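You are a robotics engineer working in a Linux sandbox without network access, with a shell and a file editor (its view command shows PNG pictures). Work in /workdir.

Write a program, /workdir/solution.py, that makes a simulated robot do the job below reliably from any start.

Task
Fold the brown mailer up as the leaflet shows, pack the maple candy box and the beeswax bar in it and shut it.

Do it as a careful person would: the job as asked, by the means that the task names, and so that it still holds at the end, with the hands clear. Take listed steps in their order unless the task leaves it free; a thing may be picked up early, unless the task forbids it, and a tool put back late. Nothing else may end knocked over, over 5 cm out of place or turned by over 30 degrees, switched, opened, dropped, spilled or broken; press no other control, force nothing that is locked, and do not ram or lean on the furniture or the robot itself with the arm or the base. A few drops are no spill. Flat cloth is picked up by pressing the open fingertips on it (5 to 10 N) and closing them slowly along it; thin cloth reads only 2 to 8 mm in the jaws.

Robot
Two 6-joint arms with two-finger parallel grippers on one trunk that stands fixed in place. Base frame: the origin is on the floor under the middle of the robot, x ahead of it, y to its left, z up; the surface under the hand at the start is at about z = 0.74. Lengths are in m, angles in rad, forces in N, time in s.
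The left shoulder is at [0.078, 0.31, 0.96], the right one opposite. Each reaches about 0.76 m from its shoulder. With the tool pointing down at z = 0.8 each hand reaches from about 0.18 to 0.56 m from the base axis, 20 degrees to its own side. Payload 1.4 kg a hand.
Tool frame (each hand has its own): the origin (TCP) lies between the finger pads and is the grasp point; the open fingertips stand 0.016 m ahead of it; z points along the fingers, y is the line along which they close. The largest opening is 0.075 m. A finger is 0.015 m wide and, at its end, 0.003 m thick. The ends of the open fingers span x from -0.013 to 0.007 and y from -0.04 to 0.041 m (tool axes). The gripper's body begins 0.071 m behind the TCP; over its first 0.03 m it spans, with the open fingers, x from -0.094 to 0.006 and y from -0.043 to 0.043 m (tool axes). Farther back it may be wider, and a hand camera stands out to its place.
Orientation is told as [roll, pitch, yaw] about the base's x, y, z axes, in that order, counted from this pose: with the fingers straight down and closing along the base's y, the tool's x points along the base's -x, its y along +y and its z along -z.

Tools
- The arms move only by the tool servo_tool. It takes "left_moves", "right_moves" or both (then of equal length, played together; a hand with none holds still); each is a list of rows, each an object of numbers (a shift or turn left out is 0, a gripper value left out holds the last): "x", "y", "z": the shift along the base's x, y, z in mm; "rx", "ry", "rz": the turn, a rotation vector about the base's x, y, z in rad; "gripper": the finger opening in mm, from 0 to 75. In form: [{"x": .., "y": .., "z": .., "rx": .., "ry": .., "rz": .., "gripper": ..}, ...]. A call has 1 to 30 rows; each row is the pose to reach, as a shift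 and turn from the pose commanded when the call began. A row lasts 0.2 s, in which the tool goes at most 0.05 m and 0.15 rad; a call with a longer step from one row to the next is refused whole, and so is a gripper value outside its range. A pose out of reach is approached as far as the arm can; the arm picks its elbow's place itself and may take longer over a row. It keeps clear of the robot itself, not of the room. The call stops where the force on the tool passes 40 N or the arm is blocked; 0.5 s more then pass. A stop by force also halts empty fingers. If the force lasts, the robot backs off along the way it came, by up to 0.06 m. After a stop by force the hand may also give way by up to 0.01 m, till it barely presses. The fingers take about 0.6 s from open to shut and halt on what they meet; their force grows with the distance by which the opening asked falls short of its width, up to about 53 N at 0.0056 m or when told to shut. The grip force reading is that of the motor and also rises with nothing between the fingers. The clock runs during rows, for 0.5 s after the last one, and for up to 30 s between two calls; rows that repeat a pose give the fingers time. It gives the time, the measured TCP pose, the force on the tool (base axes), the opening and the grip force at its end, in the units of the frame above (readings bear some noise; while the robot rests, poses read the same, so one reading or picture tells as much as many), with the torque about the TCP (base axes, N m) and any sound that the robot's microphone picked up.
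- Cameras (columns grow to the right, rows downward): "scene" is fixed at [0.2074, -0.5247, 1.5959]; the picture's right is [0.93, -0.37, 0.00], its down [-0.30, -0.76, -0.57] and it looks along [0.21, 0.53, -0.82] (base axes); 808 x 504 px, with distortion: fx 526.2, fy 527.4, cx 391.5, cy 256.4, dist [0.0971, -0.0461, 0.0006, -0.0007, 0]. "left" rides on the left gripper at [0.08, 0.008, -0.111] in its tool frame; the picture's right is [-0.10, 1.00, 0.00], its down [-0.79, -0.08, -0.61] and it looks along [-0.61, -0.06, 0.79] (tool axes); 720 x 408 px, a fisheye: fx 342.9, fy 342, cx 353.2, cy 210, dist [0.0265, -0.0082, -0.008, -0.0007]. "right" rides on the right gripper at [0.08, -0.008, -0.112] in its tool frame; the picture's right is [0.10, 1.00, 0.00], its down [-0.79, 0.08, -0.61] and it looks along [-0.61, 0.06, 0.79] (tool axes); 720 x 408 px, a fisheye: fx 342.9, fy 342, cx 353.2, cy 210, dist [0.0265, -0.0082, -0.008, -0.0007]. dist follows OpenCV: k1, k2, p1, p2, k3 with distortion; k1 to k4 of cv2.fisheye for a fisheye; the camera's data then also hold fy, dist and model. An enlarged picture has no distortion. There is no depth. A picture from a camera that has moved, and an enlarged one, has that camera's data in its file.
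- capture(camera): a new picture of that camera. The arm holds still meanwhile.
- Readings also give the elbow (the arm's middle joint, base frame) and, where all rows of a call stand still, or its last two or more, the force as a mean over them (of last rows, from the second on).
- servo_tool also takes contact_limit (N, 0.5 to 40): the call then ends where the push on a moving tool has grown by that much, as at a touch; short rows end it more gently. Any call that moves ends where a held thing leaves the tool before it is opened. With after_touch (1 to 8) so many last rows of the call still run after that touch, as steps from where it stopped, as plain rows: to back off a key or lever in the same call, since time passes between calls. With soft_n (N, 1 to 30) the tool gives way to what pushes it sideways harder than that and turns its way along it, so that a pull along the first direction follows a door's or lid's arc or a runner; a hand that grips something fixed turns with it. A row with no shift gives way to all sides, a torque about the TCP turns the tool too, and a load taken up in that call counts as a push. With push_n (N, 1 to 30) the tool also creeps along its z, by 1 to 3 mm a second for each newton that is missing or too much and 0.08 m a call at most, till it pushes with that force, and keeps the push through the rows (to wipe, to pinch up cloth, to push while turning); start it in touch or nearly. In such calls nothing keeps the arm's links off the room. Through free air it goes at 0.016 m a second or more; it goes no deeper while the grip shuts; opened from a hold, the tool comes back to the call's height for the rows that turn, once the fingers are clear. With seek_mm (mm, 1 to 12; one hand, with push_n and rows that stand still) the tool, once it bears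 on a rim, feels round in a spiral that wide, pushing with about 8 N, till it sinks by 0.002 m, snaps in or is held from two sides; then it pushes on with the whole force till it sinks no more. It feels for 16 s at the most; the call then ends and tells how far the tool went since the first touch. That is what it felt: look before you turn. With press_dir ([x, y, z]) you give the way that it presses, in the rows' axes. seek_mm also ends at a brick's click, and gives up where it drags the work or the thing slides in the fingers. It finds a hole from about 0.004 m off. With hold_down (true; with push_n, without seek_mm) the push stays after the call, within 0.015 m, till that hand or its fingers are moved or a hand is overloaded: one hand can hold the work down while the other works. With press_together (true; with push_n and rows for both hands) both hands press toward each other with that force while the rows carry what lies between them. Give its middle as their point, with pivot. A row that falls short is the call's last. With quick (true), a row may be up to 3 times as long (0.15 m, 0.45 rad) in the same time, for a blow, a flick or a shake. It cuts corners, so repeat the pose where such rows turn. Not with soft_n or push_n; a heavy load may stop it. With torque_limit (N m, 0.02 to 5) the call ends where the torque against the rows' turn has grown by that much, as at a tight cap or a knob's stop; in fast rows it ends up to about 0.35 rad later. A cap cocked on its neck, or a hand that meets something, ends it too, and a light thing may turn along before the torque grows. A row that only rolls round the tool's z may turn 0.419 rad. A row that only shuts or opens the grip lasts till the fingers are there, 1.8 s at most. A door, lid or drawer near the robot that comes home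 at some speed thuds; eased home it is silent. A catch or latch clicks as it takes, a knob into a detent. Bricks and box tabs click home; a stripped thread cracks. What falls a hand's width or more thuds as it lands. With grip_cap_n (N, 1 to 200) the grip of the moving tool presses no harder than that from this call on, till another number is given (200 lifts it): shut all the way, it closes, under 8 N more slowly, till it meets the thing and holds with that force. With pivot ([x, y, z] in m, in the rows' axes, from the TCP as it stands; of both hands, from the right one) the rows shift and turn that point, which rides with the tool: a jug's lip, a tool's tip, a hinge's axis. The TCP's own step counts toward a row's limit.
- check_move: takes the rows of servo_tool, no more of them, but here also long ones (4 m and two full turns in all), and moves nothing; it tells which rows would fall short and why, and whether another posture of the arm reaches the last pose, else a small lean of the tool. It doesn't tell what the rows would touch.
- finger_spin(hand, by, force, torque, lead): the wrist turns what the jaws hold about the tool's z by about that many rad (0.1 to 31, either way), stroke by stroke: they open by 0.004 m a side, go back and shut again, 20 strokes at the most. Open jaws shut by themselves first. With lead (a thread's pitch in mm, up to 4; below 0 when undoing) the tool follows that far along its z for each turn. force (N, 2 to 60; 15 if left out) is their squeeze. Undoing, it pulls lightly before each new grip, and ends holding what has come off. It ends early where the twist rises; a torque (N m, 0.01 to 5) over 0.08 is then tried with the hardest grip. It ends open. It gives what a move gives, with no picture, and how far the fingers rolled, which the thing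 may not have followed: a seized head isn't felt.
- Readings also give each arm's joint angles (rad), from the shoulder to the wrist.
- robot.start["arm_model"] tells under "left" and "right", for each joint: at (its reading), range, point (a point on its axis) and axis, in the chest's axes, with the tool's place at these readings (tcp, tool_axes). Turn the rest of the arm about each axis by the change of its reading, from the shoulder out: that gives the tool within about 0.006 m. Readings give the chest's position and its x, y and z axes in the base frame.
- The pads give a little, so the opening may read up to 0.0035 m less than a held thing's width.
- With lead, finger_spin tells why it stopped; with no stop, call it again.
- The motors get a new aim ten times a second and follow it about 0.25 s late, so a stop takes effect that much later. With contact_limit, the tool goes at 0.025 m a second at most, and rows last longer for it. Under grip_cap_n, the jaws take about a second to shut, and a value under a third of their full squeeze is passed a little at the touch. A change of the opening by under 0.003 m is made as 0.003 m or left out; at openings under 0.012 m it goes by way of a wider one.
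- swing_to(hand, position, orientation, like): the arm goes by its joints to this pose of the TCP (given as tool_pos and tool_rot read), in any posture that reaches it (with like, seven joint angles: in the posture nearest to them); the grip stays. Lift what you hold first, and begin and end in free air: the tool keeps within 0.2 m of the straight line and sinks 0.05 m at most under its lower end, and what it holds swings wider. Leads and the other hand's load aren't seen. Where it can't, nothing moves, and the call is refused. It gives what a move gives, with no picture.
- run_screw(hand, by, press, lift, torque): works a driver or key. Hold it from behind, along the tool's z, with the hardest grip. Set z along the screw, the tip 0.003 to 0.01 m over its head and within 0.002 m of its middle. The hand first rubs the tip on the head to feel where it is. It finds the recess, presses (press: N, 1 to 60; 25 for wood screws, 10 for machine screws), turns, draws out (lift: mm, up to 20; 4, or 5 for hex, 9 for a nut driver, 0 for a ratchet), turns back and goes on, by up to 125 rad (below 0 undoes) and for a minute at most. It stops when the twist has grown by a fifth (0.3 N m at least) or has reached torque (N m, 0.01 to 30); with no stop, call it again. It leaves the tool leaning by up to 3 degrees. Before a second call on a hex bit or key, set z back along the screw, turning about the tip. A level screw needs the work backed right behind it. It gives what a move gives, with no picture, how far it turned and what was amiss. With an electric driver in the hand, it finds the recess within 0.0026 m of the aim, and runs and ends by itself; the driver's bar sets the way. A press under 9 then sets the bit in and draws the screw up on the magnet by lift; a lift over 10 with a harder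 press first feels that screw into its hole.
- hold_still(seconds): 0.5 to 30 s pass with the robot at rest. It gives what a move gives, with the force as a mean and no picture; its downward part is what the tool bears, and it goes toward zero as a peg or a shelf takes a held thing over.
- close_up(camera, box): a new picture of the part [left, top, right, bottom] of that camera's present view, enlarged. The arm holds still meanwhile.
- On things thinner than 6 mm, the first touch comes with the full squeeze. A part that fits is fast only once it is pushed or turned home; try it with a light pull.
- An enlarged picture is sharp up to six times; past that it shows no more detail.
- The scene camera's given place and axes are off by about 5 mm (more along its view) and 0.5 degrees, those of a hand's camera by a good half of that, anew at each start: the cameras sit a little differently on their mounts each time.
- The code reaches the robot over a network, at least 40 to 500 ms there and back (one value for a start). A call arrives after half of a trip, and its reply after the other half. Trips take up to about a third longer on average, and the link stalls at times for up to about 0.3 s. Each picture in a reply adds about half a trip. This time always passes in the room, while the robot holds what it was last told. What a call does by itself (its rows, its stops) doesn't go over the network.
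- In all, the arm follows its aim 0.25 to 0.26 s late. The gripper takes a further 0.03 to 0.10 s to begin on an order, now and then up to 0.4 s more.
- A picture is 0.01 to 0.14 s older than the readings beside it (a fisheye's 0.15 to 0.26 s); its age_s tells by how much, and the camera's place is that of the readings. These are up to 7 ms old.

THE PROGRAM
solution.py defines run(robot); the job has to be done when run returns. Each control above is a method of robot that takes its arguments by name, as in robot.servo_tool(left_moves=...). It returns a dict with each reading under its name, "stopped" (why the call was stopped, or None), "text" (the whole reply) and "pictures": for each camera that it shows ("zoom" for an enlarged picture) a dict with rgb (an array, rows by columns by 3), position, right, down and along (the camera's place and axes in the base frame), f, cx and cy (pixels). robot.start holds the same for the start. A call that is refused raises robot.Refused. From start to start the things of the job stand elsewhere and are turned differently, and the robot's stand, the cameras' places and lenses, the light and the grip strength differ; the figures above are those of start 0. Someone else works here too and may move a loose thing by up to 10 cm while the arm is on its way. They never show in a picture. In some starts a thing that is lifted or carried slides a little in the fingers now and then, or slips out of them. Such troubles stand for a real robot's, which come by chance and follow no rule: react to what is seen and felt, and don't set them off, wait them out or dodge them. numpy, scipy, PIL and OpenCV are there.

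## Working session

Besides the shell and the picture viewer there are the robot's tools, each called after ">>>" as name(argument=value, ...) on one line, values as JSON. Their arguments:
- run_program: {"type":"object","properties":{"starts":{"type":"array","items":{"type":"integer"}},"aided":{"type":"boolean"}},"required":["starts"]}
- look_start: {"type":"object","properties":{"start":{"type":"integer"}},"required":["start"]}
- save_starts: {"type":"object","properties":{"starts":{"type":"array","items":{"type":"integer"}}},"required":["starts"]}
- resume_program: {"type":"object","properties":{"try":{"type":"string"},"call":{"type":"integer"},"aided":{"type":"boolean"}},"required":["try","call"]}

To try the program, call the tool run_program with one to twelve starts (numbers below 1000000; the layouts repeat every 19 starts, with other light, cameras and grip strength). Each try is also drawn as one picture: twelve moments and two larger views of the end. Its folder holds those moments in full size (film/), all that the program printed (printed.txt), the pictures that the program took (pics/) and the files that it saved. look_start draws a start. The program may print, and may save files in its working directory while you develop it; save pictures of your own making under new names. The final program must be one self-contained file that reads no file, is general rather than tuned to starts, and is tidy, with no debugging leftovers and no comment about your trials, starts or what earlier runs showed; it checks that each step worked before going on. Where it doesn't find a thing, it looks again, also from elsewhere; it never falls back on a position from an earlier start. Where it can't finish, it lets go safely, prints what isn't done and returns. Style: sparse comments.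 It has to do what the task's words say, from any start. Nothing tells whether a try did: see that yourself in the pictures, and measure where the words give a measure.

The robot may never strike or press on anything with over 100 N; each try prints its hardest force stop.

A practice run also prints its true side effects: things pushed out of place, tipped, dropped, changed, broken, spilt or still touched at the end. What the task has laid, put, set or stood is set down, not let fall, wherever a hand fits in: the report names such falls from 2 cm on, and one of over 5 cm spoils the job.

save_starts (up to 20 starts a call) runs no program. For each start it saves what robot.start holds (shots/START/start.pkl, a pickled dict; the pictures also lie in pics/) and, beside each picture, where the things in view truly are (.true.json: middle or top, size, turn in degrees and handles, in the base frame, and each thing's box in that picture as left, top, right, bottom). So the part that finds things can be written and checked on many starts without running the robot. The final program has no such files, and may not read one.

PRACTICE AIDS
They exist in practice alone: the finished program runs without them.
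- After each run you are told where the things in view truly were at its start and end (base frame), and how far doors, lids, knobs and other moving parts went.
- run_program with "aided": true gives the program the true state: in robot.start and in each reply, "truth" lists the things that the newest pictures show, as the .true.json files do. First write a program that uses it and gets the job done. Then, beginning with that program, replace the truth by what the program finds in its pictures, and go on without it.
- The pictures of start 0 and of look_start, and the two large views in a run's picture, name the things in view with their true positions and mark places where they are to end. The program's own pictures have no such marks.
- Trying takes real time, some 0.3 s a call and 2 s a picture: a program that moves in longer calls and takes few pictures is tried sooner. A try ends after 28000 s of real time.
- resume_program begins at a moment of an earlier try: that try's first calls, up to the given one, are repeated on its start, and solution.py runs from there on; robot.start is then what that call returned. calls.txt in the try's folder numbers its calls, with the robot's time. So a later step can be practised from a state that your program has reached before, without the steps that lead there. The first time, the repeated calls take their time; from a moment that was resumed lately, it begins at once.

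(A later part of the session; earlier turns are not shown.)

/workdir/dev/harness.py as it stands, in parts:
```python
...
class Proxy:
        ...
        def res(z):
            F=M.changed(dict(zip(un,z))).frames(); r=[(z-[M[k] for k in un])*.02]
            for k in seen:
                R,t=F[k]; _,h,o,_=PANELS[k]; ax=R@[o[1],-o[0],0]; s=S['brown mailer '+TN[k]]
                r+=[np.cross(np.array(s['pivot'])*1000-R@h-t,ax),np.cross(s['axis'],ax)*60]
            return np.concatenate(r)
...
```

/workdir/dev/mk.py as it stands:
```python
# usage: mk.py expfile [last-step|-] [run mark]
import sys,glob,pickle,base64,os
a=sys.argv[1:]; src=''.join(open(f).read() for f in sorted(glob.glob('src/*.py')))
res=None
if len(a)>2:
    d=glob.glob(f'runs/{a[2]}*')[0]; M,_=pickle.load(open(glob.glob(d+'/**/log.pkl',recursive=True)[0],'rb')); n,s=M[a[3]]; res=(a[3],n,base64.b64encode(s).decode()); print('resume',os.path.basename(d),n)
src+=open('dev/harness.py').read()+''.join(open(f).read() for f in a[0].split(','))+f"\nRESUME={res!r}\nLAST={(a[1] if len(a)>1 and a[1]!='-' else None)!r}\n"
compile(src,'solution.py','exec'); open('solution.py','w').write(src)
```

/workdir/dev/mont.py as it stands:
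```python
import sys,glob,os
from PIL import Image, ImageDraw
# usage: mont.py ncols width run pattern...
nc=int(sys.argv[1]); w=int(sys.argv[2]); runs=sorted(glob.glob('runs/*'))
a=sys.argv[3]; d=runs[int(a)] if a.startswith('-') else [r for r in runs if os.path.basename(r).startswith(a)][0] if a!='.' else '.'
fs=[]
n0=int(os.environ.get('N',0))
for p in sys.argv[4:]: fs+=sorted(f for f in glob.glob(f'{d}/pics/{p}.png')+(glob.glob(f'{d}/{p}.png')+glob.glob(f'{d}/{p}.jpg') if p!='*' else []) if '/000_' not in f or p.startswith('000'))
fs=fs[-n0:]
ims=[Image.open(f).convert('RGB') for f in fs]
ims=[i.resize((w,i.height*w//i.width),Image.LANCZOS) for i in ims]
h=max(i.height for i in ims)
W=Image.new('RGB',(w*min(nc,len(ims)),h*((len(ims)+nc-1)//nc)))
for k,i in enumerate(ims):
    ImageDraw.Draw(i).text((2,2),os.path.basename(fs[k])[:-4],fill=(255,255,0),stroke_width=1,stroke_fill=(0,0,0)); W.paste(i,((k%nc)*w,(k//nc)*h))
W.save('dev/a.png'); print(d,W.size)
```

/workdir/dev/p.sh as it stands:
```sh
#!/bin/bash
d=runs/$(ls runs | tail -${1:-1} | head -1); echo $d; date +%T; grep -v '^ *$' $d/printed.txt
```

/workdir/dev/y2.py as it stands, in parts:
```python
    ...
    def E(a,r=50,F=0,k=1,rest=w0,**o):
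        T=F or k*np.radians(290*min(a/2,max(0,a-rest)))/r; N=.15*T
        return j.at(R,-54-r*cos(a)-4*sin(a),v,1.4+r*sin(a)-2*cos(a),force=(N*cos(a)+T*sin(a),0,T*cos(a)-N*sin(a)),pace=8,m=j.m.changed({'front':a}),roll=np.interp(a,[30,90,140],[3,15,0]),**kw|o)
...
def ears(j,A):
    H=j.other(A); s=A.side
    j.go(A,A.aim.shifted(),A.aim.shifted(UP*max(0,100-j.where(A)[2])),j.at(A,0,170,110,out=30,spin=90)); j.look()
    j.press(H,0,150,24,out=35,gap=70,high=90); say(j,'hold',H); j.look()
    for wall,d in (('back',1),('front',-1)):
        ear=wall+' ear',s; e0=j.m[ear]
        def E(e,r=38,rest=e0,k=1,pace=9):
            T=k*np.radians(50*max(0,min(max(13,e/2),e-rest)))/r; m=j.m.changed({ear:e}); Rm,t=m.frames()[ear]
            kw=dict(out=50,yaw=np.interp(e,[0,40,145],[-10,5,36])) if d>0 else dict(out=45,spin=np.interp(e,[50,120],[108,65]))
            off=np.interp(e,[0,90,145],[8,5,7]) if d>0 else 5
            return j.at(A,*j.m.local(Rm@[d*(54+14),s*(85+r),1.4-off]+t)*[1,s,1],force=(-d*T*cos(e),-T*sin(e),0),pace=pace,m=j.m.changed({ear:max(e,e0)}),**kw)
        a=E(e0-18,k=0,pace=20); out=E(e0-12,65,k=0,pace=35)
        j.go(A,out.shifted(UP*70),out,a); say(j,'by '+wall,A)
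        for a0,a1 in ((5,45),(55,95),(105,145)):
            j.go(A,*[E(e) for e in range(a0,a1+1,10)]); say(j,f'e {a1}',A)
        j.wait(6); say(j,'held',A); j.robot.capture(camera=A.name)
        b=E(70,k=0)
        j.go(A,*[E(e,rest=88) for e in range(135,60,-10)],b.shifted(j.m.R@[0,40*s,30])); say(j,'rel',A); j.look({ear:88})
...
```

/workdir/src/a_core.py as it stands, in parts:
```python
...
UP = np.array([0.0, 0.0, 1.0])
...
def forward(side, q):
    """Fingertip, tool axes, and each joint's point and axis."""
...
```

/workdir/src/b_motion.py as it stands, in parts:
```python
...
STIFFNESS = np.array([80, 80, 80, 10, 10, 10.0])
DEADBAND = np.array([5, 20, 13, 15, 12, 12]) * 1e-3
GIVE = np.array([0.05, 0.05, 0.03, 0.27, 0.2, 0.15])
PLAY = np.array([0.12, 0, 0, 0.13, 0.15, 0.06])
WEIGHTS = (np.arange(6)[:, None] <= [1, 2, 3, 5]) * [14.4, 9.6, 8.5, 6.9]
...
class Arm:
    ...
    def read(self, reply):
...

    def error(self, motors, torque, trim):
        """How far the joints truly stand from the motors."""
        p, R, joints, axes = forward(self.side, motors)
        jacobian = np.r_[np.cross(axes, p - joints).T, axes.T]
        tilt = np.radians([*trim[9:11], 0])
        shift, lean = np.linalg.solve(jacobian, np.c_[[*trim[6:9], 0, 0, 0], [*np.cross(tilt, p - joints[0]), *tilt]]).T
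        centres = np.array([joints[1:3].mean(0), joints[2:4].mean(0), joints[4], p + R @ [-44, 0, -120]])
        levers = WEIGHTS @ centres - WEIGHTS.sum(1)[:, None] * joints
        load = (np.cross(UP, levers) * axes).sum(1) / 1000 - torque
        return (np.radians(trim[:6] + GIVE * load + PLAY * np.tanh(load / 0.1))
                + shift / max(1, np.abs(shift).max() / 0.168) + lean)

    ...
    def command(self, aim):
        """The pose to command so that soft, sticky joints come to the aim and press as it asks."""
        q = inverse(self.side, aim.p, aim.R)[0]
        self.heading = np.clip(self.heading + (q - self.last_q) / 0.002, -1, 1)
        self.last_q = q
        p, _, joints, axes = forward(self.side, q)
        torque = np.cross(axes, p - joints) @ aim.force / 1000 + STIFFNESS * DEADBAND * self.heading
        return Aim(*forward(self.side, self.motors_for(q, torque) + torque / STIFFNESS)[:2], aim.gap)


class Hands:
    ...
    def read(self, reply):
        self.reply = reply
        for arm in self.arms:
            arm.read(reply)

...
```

>>> run_program(starts=[4,1,7], aided=true)

```text
start 4: the program ran to its end; ended at 164 s after 116 calls; force stops 0; side effects: none; picture: runs/052_start4/film.png
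truly, at the start (base frame, m): brown mailer middle [0.419, 0.02, 0.741], turned -72.0 degrees; maple candy box middle [0.542, 0.26, 0.749], turned -105.0 degrees; brown mailer inside top [0.423, 0.021, 0.743], turned -72.0 degrees; beeswax bar middle [0.485, -0.336, 0.748], turned 107.0 degrees; brown mailer right front ear middle [0.372, -0.109, 0.741], turned to -0.0 degrees (shut 90.0, open 0.0); brown mailer front wall middle [0.338, -0.006, 0.741], turned to 0.0 degrees (shut 90.0, open 0.0); brown mailer right outer wall middle [0.455, -0.094, 0.741], turned to -0.0 degrees (shut 90.0, open 0.0); brown mailer right wall top middle [0.466, -0.128, 0.741], turned to 0.0 degrees (shut 90.0, open 0.0); brown mailer right inner wall middle [0.476, -0.16, 0.741], turned to 0.0 degrees (shut 90.0, open 0.0); brown mailer left front ear middle [0.306, 0.098, 0.741], turned to -0.0 degrees (shut 90.0, open 0.0); brown mailer right back ear middle [0.532, -0.058, 0.741], turned to 0.0 degrees (shut 90.0, open 0.0); brown mailer back wall middle [0.5, 0.046, 0.741], turned to -0.0 degrees (shut 90.0, open 0.0); brown mailer left outer wall middle [0.382, 0.134, 0.741], turned to -0.0 degrees (shut 90.0, open 0.0); brown mailer left inner wall middle [0.361, 0.2, 0.741], turned to 0.0 degrees (shut 90.0, open 0.0); brown mailer left wall top middle [0.372, 0.167, 0.741], turned to 0.0 degrees (shut 90.0, open 0.0); brown mailer right lid wing middle [0.611, -0.024, 0.741], turned to 0.0 degrees (shut 90.0, open 0.0)
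truly, at the end (base frame, m): brown mailer middle [0.419, 0.02, 0.741], turned -72.0 degrees; maple candy box middle [0.542, 0.26, 0.749], turned -105.0 degrees; brown mailer inside top [0.423, 0.021, 0.743], turned -72.0 degrees; beeswax bar middle [0.485, -0.336, 0.748], turned 107.0 degrees; brown mailer right front ear middle [0.372, -0.109, 0.741], turned to -0.0 degrees (shut 90.0, open 0.0); brown mailer left inner wall middle [0.361, 0.2, 0.741], turned to 0.0 degrees (shut 90.0, open 0.0); brown mailer left wall top middle [0.372, 0.167, 0.741], turned to 0.0 degrees (shut 90.0, open 0.0); brown mailer right wall top middle [0.466, -0.128, 0.741], turned to 0.0 degrees (shut 90.0, open 0.0); brown mailer front wall middle [0.338, -0.006, 0.741], turned to 0.0 degrees (shut 90.0, open 0.0); brown mailer right outer wall middle [0.455, -0.094, 0.741], turned to -0.0 degrees (shut 90.0, open 0.0); brown mailer left back ear middle [0.466, 0.149, 0.741], turned to 0.0 degrees (shut 90.0, open 0.0); brown mailer right inner wall middle [0.476, -0.16, 0.741], turned to 0.0 degrees (shut 90.0, open 0.0); brown mailer left outer wall middle [0.382, 0.134, 0.741], turned to -0.0 degrees (shut 90.0, open 0.0); brown mailer left lid wing middle [0.55, 0.167, 0.741], turned to 0.0 degrees (shut 90.0, open 0.0); brown mailer left front ear middle [0.306, 0.098, 0.741], turned to -0.0 degrees (shut 90.0, open 0.0); brown mailer back wall middle [0.5, 0.046, 0.741], turned to -0.0 degrees (shut 90.0, open 0.0)
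truly, parts that move: brown mailer right front ear turns from 90 (shut) to 0 (open) degrees: -0 at the start, -0 to -0 on the way, -0 at the end; brown mailer front wall turns from 90 (shut) to 0 (open) degrees: 0 at the start, 0 to 0 on the way, 0 at the end; brown mailer right outer wall turns from 90 (shut) to 0 (open) degrees: -0 at the start, -0 to -0 on the way, -0 at the end; brown mailer right wall top turns from 90 (shut) to 0 (open) degrees: 0 at the start, 0 to 0 on the way, 0 at the end; brown mailer right inner wall turns from 90 (shut) to 0 (open) degrees: 0 at the start, 0 to 0 on the way, 0 at the end; brown mailer left front ear turns from 90 (shut) to 0 (open) degrees: -0 at the start, -0 to -0 on the way, -0 at the end; brown mailer right back ear turns from 90 (shut) to 0 (open) degrees: 0 at the start, 0 to 0 on the way, 0 at the end; brown mailer back wall turns from 90 (shut) to 0 (open) degrees: -0 at the start, -0 to -0 on the way, -0 at the end

start 1: the program ran to its end; ended at 180 s after 116 calls; force stops 0; side effects: none; picture: runs/052_start1/film.png
truly, at the start (base frame, m): brown mailer middle [0.337, -0.004, 0.741], turned -107.0 degrees; maple candy box middle [0.325, 0.377, 0.749], turned -147.0 degrees; brown mailer inside top [0.341, -0.005, 0.743], turned -107.0 degrees; beeswax bar middle [0.572, -0.384, 0.748], turned -78.0 degrees; brown mailer right wall top middle [0.293, -0.152, 0.741], turned to 0.0 degrees (shut 90.0, open 0.0); brown mailer right outer wall middle [0.303, -0.119, 0.741], turned to -0.0 degrees (shut 90.0, open 0.0); brown mailer left front ear middle [0.288, 0.124, 0.741], turned to -0.0 degrees (shut 90.0, open 0.0); brown mailer right inner wall middle [0.284, -0.185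, 0.741], turned to 0.0 degrees (shut 90.0, open 0.0); brown mailer right back ear middle [0.387, -0.132, 0.741], turned to 0.0 degrees (shut 90.0, open 0.0); brown mailer front wall middle [0.256, 0.021, 0.741], turned to 0.0 degrees (shut 90.0, open 0.0); brown mailer right front ear middle [0.226, -0.084, 0.741], turned to -0.0 degrees (shut 90.0, open 0.0); brown mailer left outer wall middle [0.372, 0.111, 0.741], turned to -0.0 degrees (shut 90.0, open 0.0); brown mailer left wall top middle [0.382, 0.145, 0.741], turned to 0.0 degrees (shut 90.0, open 0.0); brown mailer left inner wall middle [0.391, 0.178, 0.741], turned to 0.0 degrees (shut 90.0, open 0.0); brown mailer back wall middle [0.42, -0.028, 0.741], turned to -0.0 degrees (shut 90.0, open 0.0); brown mailer right lid wing middle [0.472, -0.148, 0.741], turned to 0.0 degrees (shut 90.0, open 0.0)
truly, at the end (base frame, m): brown mailer middle [0.337, -0.004, 0.741], turned -107.0 degrees; maple candy box middle [0.325, 0.377, 0.749], turned -147.0 degrees; brown mailer inside top [0.341, -0.005, 0.743], turned -107.0 degrees; brown mailer right wall top middle [0.293, -0.152, 0.741], turned to 0.0 degrees (shut 90.0, open 0.0); brown mailer right inner wall middle [0.284, -0.185, 0.741], turned to 0.0 degrees (shut 90.0, open 0.0); brown mailer right outer wall middle [0.303, -0.119, 0.741], turned to -0.0 degrees (shut 90.0, open 0.0); brown mailer right back ear middle [0.387, -0.132, 0.741], turned to 0.0 degrees (shut 90.0, open 0.0); brown mailer right front ear middle [0.226, -0.084, 0.741], turned to -0.0 degrees (shut 90.0, open 0.0); brown mailer left inner wall middle [0.391, 0.178, 0.741], turned to 0.0 degrees (shut 90.0, open 0.0); brown mailer left wall top middle [0.382, 0.145, 0.741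], turned to 0.0 degrees (shut 90.0, open 0.0); brown mailer right lid wing middle [0.472, -0.148, 0.741], turned to 0.0 degrees (shut 90.0, open 0.0); brown mailer back wall middle [0.42, -0.028, 0.741], turned to -0.0 degrees (shut 90.0, open 0.0); brown mailer left outer wall middle [0.372, 0.111, 0.741], turned to -0.0 degrees (shut 90.0, open 0.0); brown mailer front wall middle [0.256, 0.021, 0.741], turned to 0.0 degrees (shut 90.0, open 0.0); brown mailer left back ear middle [0.449, 0.077, 0.741], turned to 0.0 degrees (shut 90.0, open 0.0); brown mailer left front ear middle [0.288, 0.124, 0.741], turned to -0.0 degrees (shut 90.0, open 0.0)
truly, parts that move: brown mailer right wall top turns from 90 (shut) to 0 (open) degrees: 0 at the start, 0 to 0 on the way, 0 at the end; brown mailer right outer wall turns from 90 (shut) to 0 (open) degrees: -0 at the start, -0 to -0 on the way, -0 at the end; brown mailer left front ear turns from 90 (shut) to 0 (open) degrees: -0 at the start, -0 to -0 on the way, -0 at the end; brown mailer right inner wall turns from 90 (shut) to 0 (open) degrees: 0 at the start, 0 to 0 on the way, 0 at the end; brown mailer right back ear turns from 90 (shut) to 0 (open) degrees: 0 at the start, 0 to 0 on the way, 0 at the end; brown mailer front wall turns from 90 (shut) to 0 (open) degrees: 0 at the start, 0 to 0 on the way, 0 at the end; brown mailer right front ear turns from 90 (shut) to 0 (open) degrees: -0 at the start, -0 to -0 on the way, -0 at the end; brown mailer left outer wall turns from 90 (shut) to 0 (open) degrees: -0 at the start, -0 to -0 on the way, -0 at the end

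start 7: the program ran to its end; ended at 201 s after 116 calls; force stops 0; side effects: none; picture: runs/052_start7/film.png
truly, at the start (base frame, m): brown mailer middle [0.423, 0.083, 0.741], turned -106.0 degrees; maple candy box middle [0.553, 0.333, 0.749], turned -62.0 degrees; brown mailer inside top [0.427, 0.082, 0.743], turned -106.0 degrees; beeswax bar middle [0.546, -0.216, 0.748], turned 145.0 degrees; end wall middle [0.465, -0.73, 0.798], turned -90.0 degrees; brown mailer left inner wall middle [0.476, 0.264, 0.741], turned to 0.0 degrees (shut 90.0, open 0.0); brown mailer right inner wall middle [0.371, -0.099, 0.741], turned to 0.0 degrees (shut 90.0, open 0.0); brown mailer left front ear middle [0.373, 0.211, 0.741], turned to -0.0 degrees (shut 90.0, open 0.0); comb frame middle [0.465, -0.77, 0.792], turned -90.0 degrees; brown mailer left wall top middle [0.467, 0.232, 0.741], turned to 0.0 degrees (shut 90.0, open 0.0); brown mailer right wall top middle [0.38, -0.066, 0.741], turned to 0.0 degrees (shut 90.0, open 0.0); brown mailer left outer wall middle [0.457, 0.198, 0.741], turned to -0.0 degrees (shut 90.0, open 0.0)
truly, at the end (base frame, m): brown mailer middle [0.423, 0.083, 0.741], turned -106.0 degrees; maple candy box middle [0.553, 0.333, 0.749], turned -62.0 degrees; brown mailer inside top [0.427, 0.082, 0.743], turned -106.0 degrees; beeswax bar middle [0.546, -0.216, 0.748], turned 145.0 degrees; brown mailer right inner wall middle [0.371, -0.099, 0.741], turned to 0.0 degrees (shut 90.0, open 0.0); brown mailer right wall top middle [0.38, -0.066, 0.741], turned to 0.0 degrees (shut 90.0, open 0.0); brown mailer left wall top middle [0.467, 0.232, 0.741], turned to 0.0 degrees (shut 90.0, open 0.0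); brown mailer left outer wall middle [0.457, 0.198, 0.741], turned to -0.0 degrees (shut 90.0, open 0.0); brown mailer left front ear middle [0.373, 0.211, 0.741], turned to -0.0 degrees (shut 90.0, open 0.0); brown mailer left inner wall middle [0.476, 0.264, 0.741], turned to 0.0 degrees (shut 90.0, open 0.0); brown mailer right outer wall middle [0.39, -0.032, 0.741], turned to -0.0 degrees (shut 90.0, open 0.0); brown mailer right front ear middle [0.312, 0.002, 0.741], turned to -0.0 degrees (shut 90.0, open 0.0); brown mailer left back ear middle [0.535, 0.164, 0.741], turned to 0.0 degrees (shut 90.0, open 0.0); brown mailer front wall middle [0.342, 0.107, 0.741], turned to 0.0 degrees (shut 90.0, open 0.0); brown mailer right back ear middle [0.474, -0.045, 0.741], turned to 0.0 degrees (shut 90.0, open 0.0); brown mailer back wall middle [0.506, 0.059, 0.741], turned to -0.0 degrees (shut 90.0, open 0.0)
truly, parts that move: brown mailer left inner wall turns from 90 (shut) to 0 (open) degrees: 0 at the start, 0 to 0 on the way, 0 at the end; brown mailer right inner wall turns from 90 (shut) to 0 (open) degrees: 0 at the start, 0 to 0 on the way, 0 at the end; brown mailer left front ear turns from 90 (shut) to 0 (open) degrees: -0 at the start, -0 to -0 on the way, -0 at the end; brown mailer left wall top turns from 90 (shut) to 0 (open) degrees: 0 at the start, 0 to 0 on the way, 0 at the end; brown mailer right wall top turns from 90 (shut) to 0 (open) degrees: 0 at the start, 0 to 0 on the way, 0 at the end; brown mailer left outer wall turns from 90 (shut) to 0 (open) degrees: -0 at the start, -0 to -0 on the way, -0 at the end; brown mailer front wall turns from 90 (shut) to 0 (open) degrees: 0 at the start, 0 to 0 on the way, 0 at the end; brown mailer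 right outer wall turns from 90 (shut) to 0 (open) degrees: -0 at the start, -0 to -0 on the way, -0 at the end
```

```bash
cd /workdir && cat > dev/tr.py <<'E'
import pickle,glob,sys
exec(open('src/a_core.py').read()); exec(open('src/b_motion.py').read())
np.set_printoptions(precision=1,suppress=True,linewidth=200)
from PIL import Image,ImageDraw
im=Image.new('RGB',(1200,6*130),'white'); D=ImageDraw.Draw(im); row=0
for f in sorted(glob.glob(f'runs/{sys.argv[1]}*/log.pkl')):
    L=[x[2] for x in pickle.load(open(f,'rb'))[1] if x[1]=='track' and x[0]>36]
    for s in (1,-1):
        R=[x for x in L if x['side']==s]; g=lambda k:np.array([x[k] for x in R]); H,lag,e=g('heading'),g('lag')*1000,g('e')
        def load(q):
            p,R,joints,axes=forward(s,q); c=np.array([joints[1:3].mean(0),joints[2:4].mean(0),joints[4],p+R@[-44,0,-120]]); lev=WEIGHTS@c-WEIGHTS.sum(1)[:,None]*joints
            return (np.cross(UP,lev)*axes).sum(1)/1000
        G=np.array([load(q) for q in g('motors')])
        print(f[5:16],s,'+',np.array([np.median(lag[H[:,k]>.9,k]) for k in range(6)]),'-',np.array([np.median(lag[H[:,k]<-.9,k]) for k in range(6)]),'sd',np.array([np.std(lag[H[:,k]>.9,k]) for k in range(6)]),'e',e.mean(0),e.std(0),'big',e[::5].std(0))
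        for k in range(6):
            D.line([k*200,row*130+65,k*200+190,row*130+65],'gray')
            for sg in (1,-1): D.line([k*200,row*130+65-sg*DEADBAND[k]*1800,k*200+190,row*130+65-sg*DEADBAND[k]*1800],'lightgray')
            X=G[:,k] if k else g('motors')[:,0]
            for i in range(len(R)):
                x=k*200+5+180*(X[i]-X.min())/np.ptp(X); y=row*130+65-lag[i,k]*1.8
                D.ellipse([x-2,y-2,x+2,y+2],fill=None if i%5 else 'black',outline='red' if H[i,k]>.9 else 'blue' if H[i,k]<-.9 else 'green')
        row+=1
im.save('dev/a.png')
E
python3 dev/tr.py 052
```

```text
052_start1/ 1 + [ 5.8 17.1 11.7 13.8 14.4 12.6] - [ -4.3 -23.7 -12.9 -14.1 -10.9 -10.7] sd [3.4 4.8 6.  7.8 3.6 6.9] e [-0.7 -0.1 -1.6] [1.8 1.8 1.6] big [2.1 2.2 1.3]
052_start1/ -1 + [ 7.6 18.3 12.2 13.4  9.3 12.5] - [ -7.2 -22.9 -14.  -17.4 -14.   -9.4] sd [2.3 4.4 5.9 8.5 3.7 6.4] e [-0.9 -0.8 -1.2] [1.8 1.4 1.5] big [1.9 1.1 1.3]
052_start4/ 1 + [ 6.5 20.   9.8 13.5 14.6 13.4] - [ -6.  -21.8 -17.2 -14.4 -10.5 -13.5] sd [3.  4.8 5.  7.1 3.4 5.9] e [-1.5  0.6 -1.4] [2.1 1.6 1.7] big [3.5 2.6 1.7]
052_start4/ -1 + [ 5.7 18.2 10.  16.3  9.7 13.2] - [ -8.  -23.4 -15.6 -15.7 -15.2 -10.4] sd [2.7 3.6 4.6 8.1 3.7 5.7] e [-1.  -0.6 -1.5] [2.  1.4 1.8] big [1.8 0.9 1.7]
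052_start7/ 1 + [ 3.9 18.9  9.6 13.6 15.2  9. ] - [ -6.2 -22.1 -18.  -14.2 -11.5 -10.2] sd [2.3 3.3 3.2 7.1 2.4 5.6] e [-1.8  0.9 -1.7] [1.9 1.5 1.5] big [2.7 2.3 1.2]
052_start7/ -1 + [ 4.5 19.5 11.4 13.6 12.5 10.4] - [ -6.1 -21.6 -17.2 -13.6 -15.5 -11.2] sd [1.9 4.5 3.8 8.4 3.  5.2] e [-0.7 -0.  -1.1] [1.6 1.3 1.6] big [1.8 1.3 1.5]
```

View /workdir/dev/a.png

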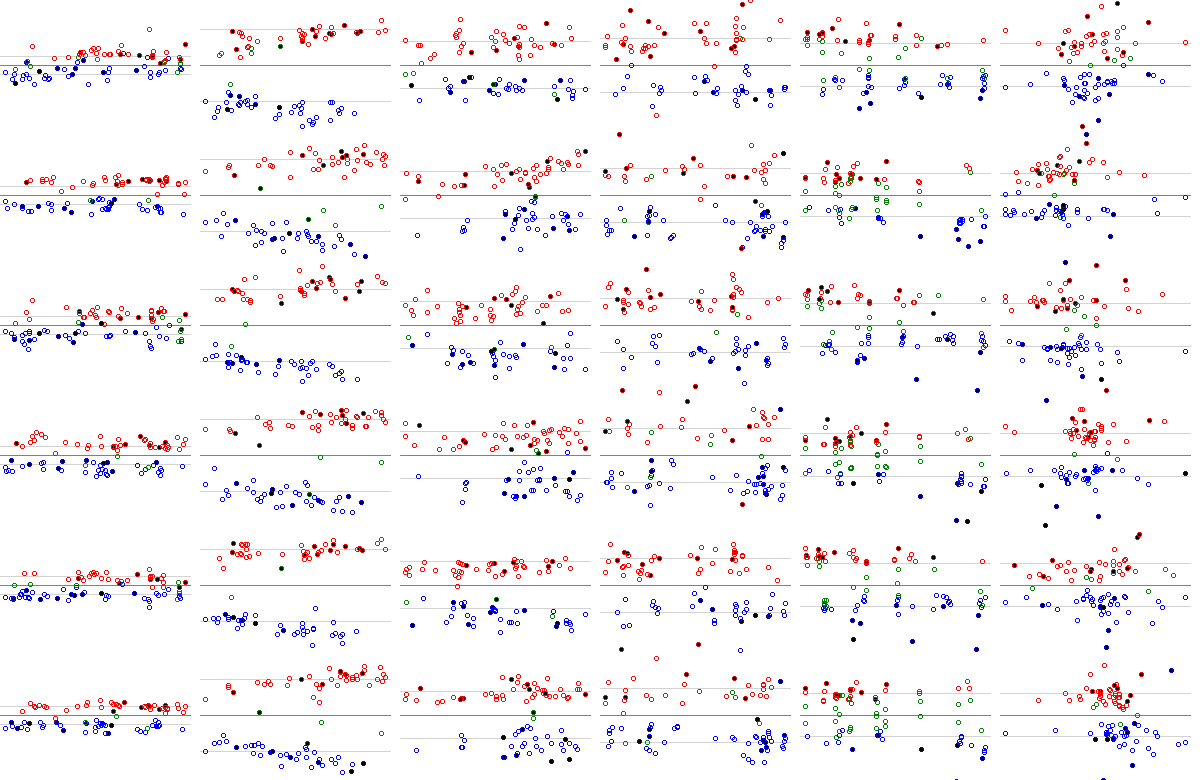

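```bash
cd /workdir && cat > dev/tr2.py <<'E'
import pickle,glob,sys
exec(open('src/a_core.py').read()); exec(open('src/b_motion.py').read())
np.set_printoptions(precision=2,suppress=True,linewidth=200)
def load(s,q):
    p,R,joints,axes=forward(s,q); c=np.array([joints[1:3].mean(0),joints[2:4].mean(0),joints[4],p+R@[-44,0,-120]]); lev=WEIGHTS@c-WEIGHTS.sum(1)[:,None]*joints
    return (np.cross(UP,lev)*axes).sum(1)/1000
rows=[];n=0
for f in sorted(glob.glob(f'runs/{sys.argv[1]}*/log.pkl')):
    L=[x[2] for x in pickle.load(open(f,'rb'))[1] if x[1]=='track' and x[0]>36]
    for s in (1,-1):
        R=[x for x in L if x['side']==s]
        for i in range(1,len(R)):
            x=R[i]; rows.append((n,i,x['heading'],x['lag']*1000,load(s,x['motors']),x['motors']-R[i-1]['motors'],x['motors']))
        n+=1
N,I,H,lag,G,dq,Q=map(np.array,zip(*rows)); res=np.zeros(lag.shape)
for k in range(6):
    ok=np.abs(H[:,k])>.9; big=I%5==0
    A=np.c_[H[:,k],H[:,k]*np.abs(G[:,k]),G[:,k],dq[:,k]*~big*10,dq[:,k]*(I%10==5),dq[:,k]*(I%10==0)]
    c=np.linalg.lstsq(A[ok],lag[ok,k],rcond=None)[0]; r=lag[:,k]-A@c; res[:,k]=r
    print(k,c,'res %.1f was %.1f'%(r[ok].std(),np.sqrt(np.mean((lag[:,k]-H[:,k]*DEADBAND[k]*1000)[ok]**2))),'G',G[:,k].min().round(1),G[:,k].max().round(1),'arm bias',np.array([r[ok&(N==a)].mean() for a in range(n)]))
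    W=np.arange(2,200,.5); P=[sum(np.abs((r*np.exp(1j*w*Q[:,k]))[ok&(N==a)].mean())**2*2 for a in range(n))/n for w in W]; print('    ripple',W[np.argmax(P)],np.sqrt(max(P)).round(1),np.sqrt(np.median(P)).round(1),'autocorr',np.corrcoef(r[1:][I[1:]%5>0],r[:-1][I[1:]%5>0])[0,1].round(2))
print(np.corrcoef(res.T))
E
python3 dev/tr2.py 052
```

```text
0 [ 6.95 -0.    0.   -3.59 -9.55 -5.04] res 2.8 was 3.1 G 0.0 0.0 arm bias [ 1.19  0.31  0.03 -0.43 -0.83 -0.9 ]
    ripple 2.0 1.0 0.5 autocorr 0.36
1 [ 8.17  1.69 -0.37 -2.44 -2.7  -2.67] res 3.9 was 5.2 G 4.7 11.1 arm bias [-2.45 -0.21  1.23  0.09  0.5   0.63]
    ripple 2.0 1.6 0.6 autocorr 0.36
2 [ 2.05  2.51 -0.47 -0.89 -1.35 -0.69] res 5.2 was 5.8 G 3.4 5.6 arm bias [ 1.94  1.08 -1.53 -0.99 -1.65  0.63]
    ripple 2.0 1.8 0.8 autocorr 0.27
3 [11.97  4.9   0.9   2.36 21.79 -0.03] res 6.5 was 7.5 G -0.5 1.0 arm bias [ 0.43 -1.99 -0.53  0.88 -1.33  0.14]
    ripple 6.5 2.0 1.2 autocorr 0.21
4 [ 9.21 18.13 -5.02  2.15 25.    0.68] res 3.6 was 5.8 G -0.3 0.3 arm bias [ 0.92  0.58  0.5  -0.41 -0.01  0.34]
    ripple 186.0 1.1 0.7 autocorr 0.31
5 [10.57  0.   -0.    4.76 19.43  0.39] res 5.1 was 6.9 G -0.0 0.0 arm bias [ 1.3   1.74 -0.63  0.23 -0.89 -1.78]
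    ripple 17.5 1.4 0.9 autocorr 0.22
[[ 1.   -0.05 -0.03  0.09  0.26  0.41]
 [-0.05  1.   -0.5   0.23 -0.09 -0.08]
 [-0.03 -0.5   1.   -0.48  0.02  0.05]
 [ 0.09  0.23 -0.48  1.    0.05 -0.01]
 [ 0.26 -0.09  0.02  0.05  1.    0.31]
 [ 0.41 -0.08  0.05 -0.01  0.31  1.  ]]
```

```bash
cd /workdir && python3 - <<'E'
s=open('src/b_motion.py').read()
s=s.replace("DEADBAND = np.array([5, 20, 13, 15, 12, 12]) * 1e-3\n","""DEADBAND = np.array([5.5, 7.7, 2, 12, 9.5, 11]) * 1e-3
DEADBAND_PER_LOAD = np.array([0, 1.7, 2.5, 5, 18, 0]) * 1e-3
SAG = np.array([0, 0.37, 0.47, 0, 5, 0]) * 1e-3
""")
s=s.replace('''    def error(self, motors, torque, trim):''','''    def weight(self, q):
        """The torque that gravity puts on each joint."""
        p, R, joints, axes = forward(self.side, q)
        centres = np.array([joints[1:3].mean(0), joints[2:4].mean(0), joints[4], p + R @ [-44, 0, -120]])
        levers = WEIGHTS @ centres - WEIGHTS.sum(1)[:, None] * joints
        return (np.cross(UP, levers) * axes).sum(1) / 1000

    def error(self, motors, torque, trim):''')
s=s.replace('''        centres = np.array([joints[1:3].mean(0), joints[2:4].mean(0), joints[4], p + R @ [-44, 0, -120]])
        levers = WEIGHTS @ centres - WEIGHTS.sum(1)[:, None] * joints
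        load = (np.cross(UP, levers) * axes).sum(1) / 1000 - torque
''','''        load = self.weight(motors) - torque
''').replace("p, R, joints, axes = forward(self.side, motors)","p, _, joints, axes = forward(self.side, motors)")
s=s.replace('''        torque = np.cross(axes, p - joints) @ aim.force / 1000 + STIFFNESS * DEADBAND * self.heading
''','''        weight = self.weight(q)
        lead = (DEADBAND + DEADBAND_PER_LOAD * np.abs(weight)) * self.heading - SAG * weight
        torque = np.cross(axes, p - joints) @ aim.force / 1000 + STIFFNESS * lead
''')
open('src/b_motion.py','w').write(s)
s=open('dev/y2.py').read()
s=s.replace("d*(54+14)","d*(54+(27 if d>0 else 16))").replace("out=E(e0-12,65,k=0,pace=35)","out=E(e0-12,65,k=0,pace=20)").replace("kw=dict(out=50,yaw","kw=dict(out=42,yaw")
open('dev/y2.py','w').write(s)
E
python3 dev/mk.py dev/base.py,dev/x1.py,dev/y2.py,dev/y3.py - 051 place3; python3 dev/dry.py
```

```text
resume 051_start4 97
-- earsR
by back    r:body/Rw -6@2 
e 45       r:body/Rw -2@0, r:Rbe -2@0 
e 95       r:body/Rw -3@4 
e 145      r:body/Rw -5@4 
rel        r:body/Rw -4@0 
by front   r:Rfe 0@2 
e 45       r:Rfe -5@0 
e 95       r:Rfe 0@1 
rel        r:Rfe 0@7 
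-- earsL
by back    l:body/Lw -8@2, l:Lw -3@2 
e 45       l:body/Lw -3@0, l:Lbe -2@0 
by front   l:Lfe 0@2 
e 45       l:Lfe -5@0 
e 95       l:Lfe 0@1 
rel        l:Lfe 0@7 
-- rollL
pinch      r:front -3@2 
lifted     r:front -3@0 
set        r:front -6@0, l:Li -2@0 
60         l:Li 1@0 
178        l:Li 0@1, l:Lo 0@1, l:Lt 0@1 
squeezed   l:Lfe -1@0 
again      l:Lfe 1@0 
```

```bash
cd /workdir && sed -i 's/kw=dict(out=42,yaw/kw=dict(out=56,yaw/' dev/y2.py && python3 dev/mk.py dev/base.py,dev/x1.py,dev/y2.py,dev/y3.py - 051 place3; python3 dev/dry.py | grep -v 'fe\|front'
```

```text
resume 051_start4 97
-- earsR
-- earsL
-- rollL
60         l:Li 1@0 
178        l:Li 0@1, l:Lo 0@1, l:Lt 0@1 
```

>>> resume_program(try="051_start4", call=97, aided=true)

```text
start 4: the program ran to its end; ended at 342 s after 50 calls; force stops 0; side effects: gift box front is still touched; gift box left side is still touched; gift box left inner is still touched; picture: runs/053_start4/film.png
truly, at the start (base frame, m): brown mailer middle [0.419, 0.02, 0.741], turned -72.0 degrees; maple candy box middle [0.542, 0.26, 0.749], turned -105.0 degrees; brown mailer inside top [0.423, 0.021, 0.743], turned -72.0 degrees; beeswax bar middle [0.485, -0.336, 0.748], turned 107.0 degrees; brown mailer right front ear middle [0.372, -0.109, 0.741], turned to -0.0 degrees (shut 90.0, open 0.0); brown mailer front wall middle [0.338, -0.006, 0.741], turned to 0.0 degrees (shut 90.0, open 0.0); brown mailer right outer wall middle [0.455, -0.094, 0.741], turned to -0.0 degrees (shut 90.0, open 0.0); brown mailer right wall top middle [0.466, -0.128, 0.741], turned to 0.0 degrees (shut 90.0, open 0.0); brown mailer right inner wall middle [0.476, -0.16, 0.741], turned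 to 0.0 degrees (shut 90.0, open 0.0); brown mailer left front ear middle [0.306, 0.098, 0.741], turned to -0.0 degrees (shut 90.0, open 0.0); brown mailer right back ear middle [0.532, -0.058, 0.741], turned to 0.0 degrees (shut 90.0, open 0.0); brown mailer back wall middle [0.5, 0.046, 0.741], turned to -0.0 degrees (shut 90.0, open 0.0); brown mailer left outer wall middle [0.382, 0.134, 0.741], turned to -0.0 degrees (shut 90.0, open 0.0); brown mailer left inner wall middle [0.361, 0.2, 0.741], turned to 0.0 degrees (shut 90.0, open 0.0); brown mailer left wall top middle [0.372, 0.167, 0.741], turned to 0.0 degrees (shut 90.0, open 0.0); brown mailer right lid wing middle [0.611, -0.024, 0.741], turned to 0.0 degrees (shut 90.0, open 0.0)
truly, at the end (base frame, m): brown mailer middle [0.382, -0.004, 0.741], turned -93.0 degrees; maple candy box middle [0.542, 0.26, 0.749], turned -105.0 degrees; brown mailer inside top [0.386, -0.005, 0.743], turned -93.0 degrees; beeswax bar middle [0.485, -0.336, 0.748], turned 107.0 degrees; brown mailer left inner wall middle [0.386, 0.069, 0.78], turned to 116.0 degrees (shut 90.0, open 0.0); brown mailer left wall top middle [0.387, 0.082, 0.807], turned to 44.5 degrees (shut 90.0, open 0.0); brown mailer left outer wall middle [0.387, 0.084, 0.773], turned to 89.7 degrees (shut 90.0, open 0.0); brown mailer left front ear middle [0.357, 0.082, 0.771], turned to 89.5 degrees (shut 90.0, open 0.0); brown mailer right front ear middle [0.348, -0.09, 0.771], turned to 85.0 degrees (shut 90.0, open 0.0); brown mailer front wall middle [0.329, -0.002, 0.773], turned to 90.8 degrees (shut 90.0, open 0.0); brown mailer left back ear middle [0.432, 0.078, 0.779], turned to 89.3 degrees (shut 90.0, open 0.0); brown mailer right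 outer wall middle [0.376, -0.124, 0.742], turned to 0.6 degrees (shut 90.0, open 0.0); brown mailer right back ear middle [0.424, -0.096, 0.779], turned to 78.6 degrees (shut 90.0, open 0.0); brown mailer back wall middle [0.45, -0.008, 0.77], turned to 64.4 degrees (shut 90.0, open 0.0); brown mailer right wall top middle [0.374, -0.159, 0.742], turned to -0.1 degrees (shut 90.0, open 0.0); brown mailer left lid wing middle [0.51, 0.09, 0.831], turned to 0.1 degrees (shut 90.0, open 0.0)
truly, parts that move: brown mailer right front ear turns from 90 (shut) to 0 (open) degrees: -0 at the start, -6.2 to 144.6 on the way, 85 at the end; brown mailer front wall turns from 90 (shut) to 0 (open) degrees: 0 at the start, 0 to 90.8 on the way, 90.8 at the end; brown mailer right outer wall turns from 90 (shut) to 0 (open) degrees: -0 at the start, -0 to 0.7 on the way, 0.6 at the end; brown mailer right wall top turns from 90 (shut) to 0 (open) degrees: 0 at the start, -0.3 to 0 on the way, -0.1 at the end; brown mailer right inner wall turns from 90 (shut) to 0 (open) degrees: 0 at the start, 0 to 0.5 on the way, 0.5 at the end; brown mailer left front ear turns from 90 (shut) to 0 (open) degrees: -0 at the start, -6.2 to 145.4 on the way, 89.5 at the end; brown mailer right back ear turns from 90 (shut) to 0 (open) degrees: 0 at the start, -7.4 to 134.4 on the way, 78.6 at the end; brown mailer back wall turns from 90 (shut) to 0 (open) degrees: -0 at the start, -0 to 85.3 on the way, 64.4 at the end
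```

```bash
cd /workdir && dev/p.sh; N=2 python3 dev/mont.py 2 600 -1 '*'
```

```text
runs/053_start4
11:33:47
 99   223s hold       l [ -5.9 149.8   0.6] e[-5.9 -0.2 -4.4] F[-0.2  1.6 27.5] g70 | 383,1,1,-2d,t0 front=85? back=76? lid=-25? Lfe=-6 Lbe=-7 Rfe=-6 Rbe=-7 Rw=9
100   227s by back    r [ 80.5 115.2  24.3] e[-2.9 -0.7  2.5] F[ 3.3  0.4 -0.9] g0 | 383,1,1,-2d,t0 
101   230s e 45       r [ 38.3 118.8  34.2] e[-0.8  2.3  1.1] F[ 2.3  0.9 -1.3] g0 | 383,1,1,-2d,t0 back=91? Rbe=36
102   231s e 95       r [19.6 86.5 36.5] e[-4.  -0.3 -0.5] F[ 1.1  0.9 -1.3] g0 | 383,1,1,-2d,t0 back=82 Rbe=91
103   233s e 145      r [38.  56.5 37.9] e[ 4.  -1.4  3.5] F[-0.4  1.2  2.6] g0 | 383,1,1,-2d,t0 back=65 Rbe=134
104   240s held       r [42.1 57.2 39. ] e[ 8.1 -0.7  4.6] F[-1.   2.5  1.9] g0 | 383,1,1,-2d,t0 back=62
106   242s rel        r [ 36.2 143.8  73.7] e[8.3 0.5 7.8] F[ 1.3  0.  -1.1] g0 | 383,1,1,-2d,t0 Rbe=79
107   248s by front   r [-77.8 118.5  15.6] e[-2.2  0.8  0.2] F[-0.6  0.   1.7] g0 | 383,1,1,-2d,t0 
108   250s e 45       r [-41.5 118.9  14.9] e[-9.2  3.5 -4.6] F[-2.4  1.3  1.4] g0 | 383,1,1,-2d,t0 front=90 Rfe=23
109   251s e 95       r [-21.7  90.6  19.4] e[-4.3  4.  -1.5] F[-1.1  1.3  0.8] g0 | 383,1,1,-2d,t0 front=86 Rfe=90
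110   253s e 145      r [-34.8  57.4  20.3] e[-5.   0.7  0.5] F[ 3.1  1.  -1.4] g0 | 383,1,1,-2d,t0 front=76 Rfe=145
111   260s held       r [-34.8  57.4  20.4] e[-5.   0.6  0.6] F[ 2.1  0.9 -1.1] g0 | 383,1,1,-2d,t0 
113   262s rel        r [-12.3 140.5  54.5] e[ 9.4 -2.2  4. ] F[ 0.  -1.3 -2.1] g0 | 383,1,1,-2d,t0 Rfe=85
113   262s MARK earsR | 383,1,1,-2d,t0 front=76? back=62? lid=-25? Lfe=-6 Lbe=-7 Rfe=85 Rbe=79 Rw=9
115   270s hold       r [ -2.6 153.5   2. ] e[-2.6  3.5 -3. ] F[ 2.1  1.1 25.7] g69 | 383,1,1,-2d,t0 
   tight left room 29@0 arms 256@2 [-0.05, 1.23, 0.79, 1.36, 2.53, 0.29]
116   274s by back    l [ 86.7 115.6  14.8] e[-0.7 -0.3  0.4] F[ 3.9 -0.2 -1.1] g0 | 383,1,1,-2d,t0 
117   276s e 45       l [ 45.5 119.1  34.8] e[-1.3  2.7 -0.9] F[ 1.8  1.2 -2.4] g0 | 383,1,1,-2d,t1 back=85 Lbe=28
118   278s e 95       l [26.8 87.2 39.6] e[-5.8  0.3 -3.5] F[ 1.5  0.5 -0.2] g0 | 383,1,1,-2d,t0 back=84 Lbe=92
119   280s e 145      l [44.3 57.1 42. ] e[ 2.1 -0.8  3.9] F[-0.7  0.2  2. ] g0 | 383,1,1,-2d,t0 back=60 Lbe=137
120   286s held       l [48.7 57.7 43.3] e[ 6.5 -0.2  5.2] F[-1.4  1.2  2.2] g0 | 383,1,1,-2d,t0 back=58
122   289s rel        l [ 41.6 146.6  77.3] e[5.  3.3 6.2] F[ 0.9 -0.1 -0.6] g0 | 383,1,1,-2d,t0 back=60? Lbe=81
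123   295s by front   l [-79.5 119.6  11.9] e[-2.2  1.9 -0.3] F[-0.5  1.5  0.7] g0 | 383,1,1,-2d,t0 
124   297s e 45       l [-43.4 119.7  20. ] e[-8.2  4.3 -2.5] F[-2.2  1.6  0.6] g0 | 383,1,1,-2d,t0 front=86 Lfe=24
125   298s e 95       l [-23.6  90.2  24.9] e[-3.   3.5 -1.2] F[-2.1  2.4  1.2] g0 | 383,1,1,-2d,t0 Lfe=91
126   300s e 145      l [-36.9  57.5  23.9] e[-4.3  0.8  0.8] F[ 2.7  1.6 -1.9] g0 | 383,1,1,-2d,t0 front=75 Lfe=145
127   307s held       l [-37.   57.4  23.9] e[-4.3  0.7  0.8] F[ 2.8  0.9 -0.8] g0 | 383,1,1,-2d,t0 
129   310s rel        l [-20.5 141.6  56.8] e[ 4.3 -1.1  1.8] F[ 0.2 -0.8 -1.3] g0 | 383,1,1,-2d,t0 Lfe=86
129   310s MARK earsL | 383,1,1,-2d,t0 front=75? back=60? lid=-25? Lfe=86 Lbe=81 Rfe=85 Rbe=79 Rw=9
132   321s pinch      r [-63.   46.9  42.5] e[ 4.2 -3.1  2.5] F[0.7 1.  1.2] g3 | 374,4,1,-2d,t0 front=89 back=63
133   322s lifted     r [-64.9  46.9  71.2] e[ 2.4 -3.1  1.2] F[ 0.5 -0.2 -1.7] g3 | 371,3,15,-2d,t15 front=74
134   324s under      l [-12.4 202.3   6.3] e[-0.4  4.3 -2.7] F[-1.2  2.5  1.3] g0 | 368,-8,15,-3d,t13 front=78 Lo=3
136   326s set        r [-55.8  53.2  41.9] e[-0.8  3.2  1.9] F[-1.4  3.   8.5] g3 | 382,-4,1,-3d,t0 front=91 Lo=11 Lt=8 Li=8
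137   329s 60         l [-15.7  92.5  95.5] e[-3.5 -2.3  0.9] F[ 1.9  1.6 -0.9] g58 | 382,-4,0,-3d,t0 Lfe=89 Lbe=87 Lo=85 Lt=6 Li=5
138   332s 88         l [-15.4  44.2  70.2] e[-3.2 -1.8  5.1] F[-1.   2.5  2.9] g52 | 382,-4,0,-3d,t0 Lbe=96 Lo=90 Lt=64 Li=25
140   334s 135        l [-12.1  51.1  43.7] e[ 0.1 -1.5  3.7] F[-1.6  3.2  5. ] g38 | 382,-5,0,-3d,t0 Lbe=94 Lt=57 Li=76
142   336s 178        l [-11.3  73.6  37.3] e[ 0.7 -3.3 12.5] F[-4.4  0.1 12.8] g14 | 382,-5,0,-3d,t0 Lbe=90 Lt=51 Li=116
144   338s squeezed   l [-11.3  73.6  37.3] e[ 0.7 -3.3 12.5] F[-3.4  0.4 11. ] g14 | 382,-5,0,-3d,t0 
146   340s eased      l [-9.7 63.8 36.5] e[ 2.4 -7.7 11.4] F[-3.  -0.3  8.2] g25 | 382,-4,0,-3d,t0 Lt=42 Li=110
147   342s again      l [-9.3 70.1 36. ] e[ 2.7 -4.7 11.1] F[-2.3  0.3 10.4] g19 | 382,-4,0,-3d,t0 back=64 Lt=44 Li=116
147   342s MARK rollL | 382,-4,0,-3d,t0 front=91 back=64 lid=-26? Lfe=90 Lbe=89 Lo=90 Lt=44 Li=116 Rfe=85 Rbe=79 Rw=9?
real 232
runs/053_start4 (1200, 340)
```

```bash
cd /workdir && cat dev/plan.py | head -60
```

```text
import sys,pickle,glob
exec(open('/workdir/src/a_core.py').read())
np.set_printoptions(precision=1, suppress=True, linewidth=200)
DT={}
for n,(_,_,_,o) in PANELS.items():
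    im=np.ones((1000,1000),np.uint8); cv2.fillPoly(im,[np.round(o[:,::-1]+500).astype(np.int32)],0); DT[n]=cv2.distanceTransform(im,cv2.DIST_L2,5)
def card_clear(m,B,skip=()):
    out={}
    for n,(R,t) in m.frames().items():
        if n in skip: continue
        L=(B[:,:3]-t)@R; d=map_coordinates(DT[n],[L[:,0]+500,L[:,1]+500],order=1,mode='nearest')
        out[n]=(np.hypot(d,L[:,2]-1.4)-B[:,3]).min()-1.4
    return out
def plate_clear(B):
    B=B[:-12]; return (np.hypot(np.maximum(B[:,0]-180,0),np.maximum(np.abs(B[:,2]-868)-25,0))-B[:,3]).min()
def arm_clear(A,B): return (norm(A[:,None,:3]-B[None,:,:3])-A[:,None,3]-B[None,:,3]).min()
def balls(side,m,p,R,gap=0,finger=0):
    R=m.R@R@DOWN; q,mg=inverse(side,m.world(p)-R[:,1]*finger*gap/2,R); return arm_balls(side,q,gap),mg,q
def rep(tag,side,m,p,R,gap=0,finger=0,other=None,skip=()):
    B,mg,q=balls(side,m,p,R,gap,finger); c=card_clear(m,B[B[:,3]>2.5],skip); c=sorted(c.items(),key=lambda kv:kv[1])[:3]
    print(f'{tag:12s} margin {mg:.2f} q',np.round(q,2).tolist(),f'plate {plate_clear(B):.0f} table {(B[B[:,3]>2.5,2]-B[B[:,3]>2.5,3]).min()-740:.0f} maxx {(B[:,0]+B[:,3]).max():.0f}',f'arm {arm_clear(B,other):.0f}' if other is not None else '',[(k,round(v)) for k,v in c])
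    return B
def view(m,Bs,az=200,el=35,size=(520,420),scale=.8):
    d=np.array([cos(el)*cos(az),cos(el)*sin(az),sin(el)]); r=np.cross(UP,d); r/=norm(r); u=np.cross(d,r); c=m.origin+[0,0,80]
    pr=lambda P:np.c_[(P-c)@r*scale+size[0]/2,-(P-c)@u*scale+size[1]/2]
    im=np.full((size[1],size[0],3),(200,170,140),np.uint8); items=[]
    P=np.array([[180,-420,893],[180,420,893],[180,420,843],[180,-420,843.]]); cv2.polylines(im,[pr(P).astype(np.int32)],True,(0,0,0),1)
    for n,(R,t) in m.frames().items():
        P=np.c_[PANELS[n][3],np.full(len(PANELS[n][3]),1.4)]@R.T+t; items.append((P.mean(0)@d-(1000 if P[:,2].max()<745 else 0),'p',P,.6+.4*abs(R[:,2]@[.3,.4,.86])))
    for k,B in enumerate(Bs):
        for b in B: items.append((b[:3]@d,'b',b,k))
    for _,kind,P,s in sorted(items,key=lambda i:i[0]):
        if kind=='p': cv2.fillPoly(im,[pr(P).astype(np.int32)],np.array([110,170,220])*s); cv2.polylines(im,[pr(P).astype(np.int32)],True,(0,40,80),1,cv2.LINE_AA)
        else:
            x=tuple(pr(P[None,:3])[0].astype(int).tolist()); cv2.circle(im,x,int(P[3]*scale+.5),[(90,90,90),(90,130,90)][s%2],-1); cv2.circle(im,x,int(P[3]*scale+.5),(0,0,0),1,cv2.LINE_AA)
    return im
def sheet(ims,n=3):
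    ims=ims+[ims[0]*0]*(-len(ims)%n); cv2.imwrite('/workdir/dev/a.png',np.vstack([np.hstack(ims[i:i+n]) for i in range(0,len(ims),n)]))
def pose(s,m,u,v,z,out=0,near=0,spin=0,yaw=0,gap=0,finger=0,roll=0):
    R=m.R@Ry(-roll)@Rz(yaw*s)@Rx(-out*s)@Ry(-near)@Rz(-spin*s)@DOWN
    q,mg=inverse(s,m.world([u,v*s,z])-R[:,1]*s*finger*gap/2,R); return arm_balls(s,q,gap),mg,q
def show(tag,s,m,*a,other=None,skip=(),**kw):
    B,mg,q=pose(s,m,*a,**kw); c=card_clear(m,B[B[:,3]>2.5],skip); c=sorted(c.items(),key=lambda kv:kv[1])[:3]
    print(f'{tag:10s} mg {mg:.2f} q4-6',np.round(q[3:],2).tolist(),f'plate {plate_clear(B):.0f} table {(B[B[:,3]>3.5,2]-B[B[:,3]>3.5,3]).min()-740:.0f} maxx {(B[:,0]+B[:,3]).max():.0f}',f'arm {arm_clear(B,other):.0f}' if other is not None else '',' '.join(f'{k if isinstance(k,str) else k[0]+"RL"[k[1]>0]}:{v:.0f}' for k,v in c))
    return B

from scipy.optimize import minimize
def parts(s,m,u,v,z,other=None,skip=(),small=3.5,**kw):
    B,mg,q=pose(s,m,u,v,z,**kw); big=B[B[:,3]>small]
    c=card_clear(m,big,skip); k=min(c,key=c.get)
    d={'mg':mg*100-10,'plate':(plate_clear(B)-20)/2,'table':(big[:,2]-big[:,3]).min()-740,(k if isinstance(k,str) else k[0]+'RL'[k[1]>0]):c[k]}
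    hb=B[B[:,3]>10.5]; d['body']=min(min(card_clear(m,hb,skip).values()),(hb[:,2]-hb[:,3]).min()-740)-8
    if other is not None: d['arm']=(arm_clear(B,other)-20)/2
    return d
def best(tag,s,m,u,v,z,x0=None,n=150,cap=15,box=((0,90),(-90,40),(-80,130)),**kw):
    rng=np.random.default_rng(0)
    def f(x):
        d=np.minimum(np.array(list(parts(s,m,u,v,z,out=x[0],yaw=x[1],spin=x[2],**kw).values())),cap+10)
        return 3*np.log(np.exp(-d/3).sum())+(0 if x0 is None else .001*((x-x0)**2).sum())
    X=[np.array(x0,float)] if x0 is not None else []
```

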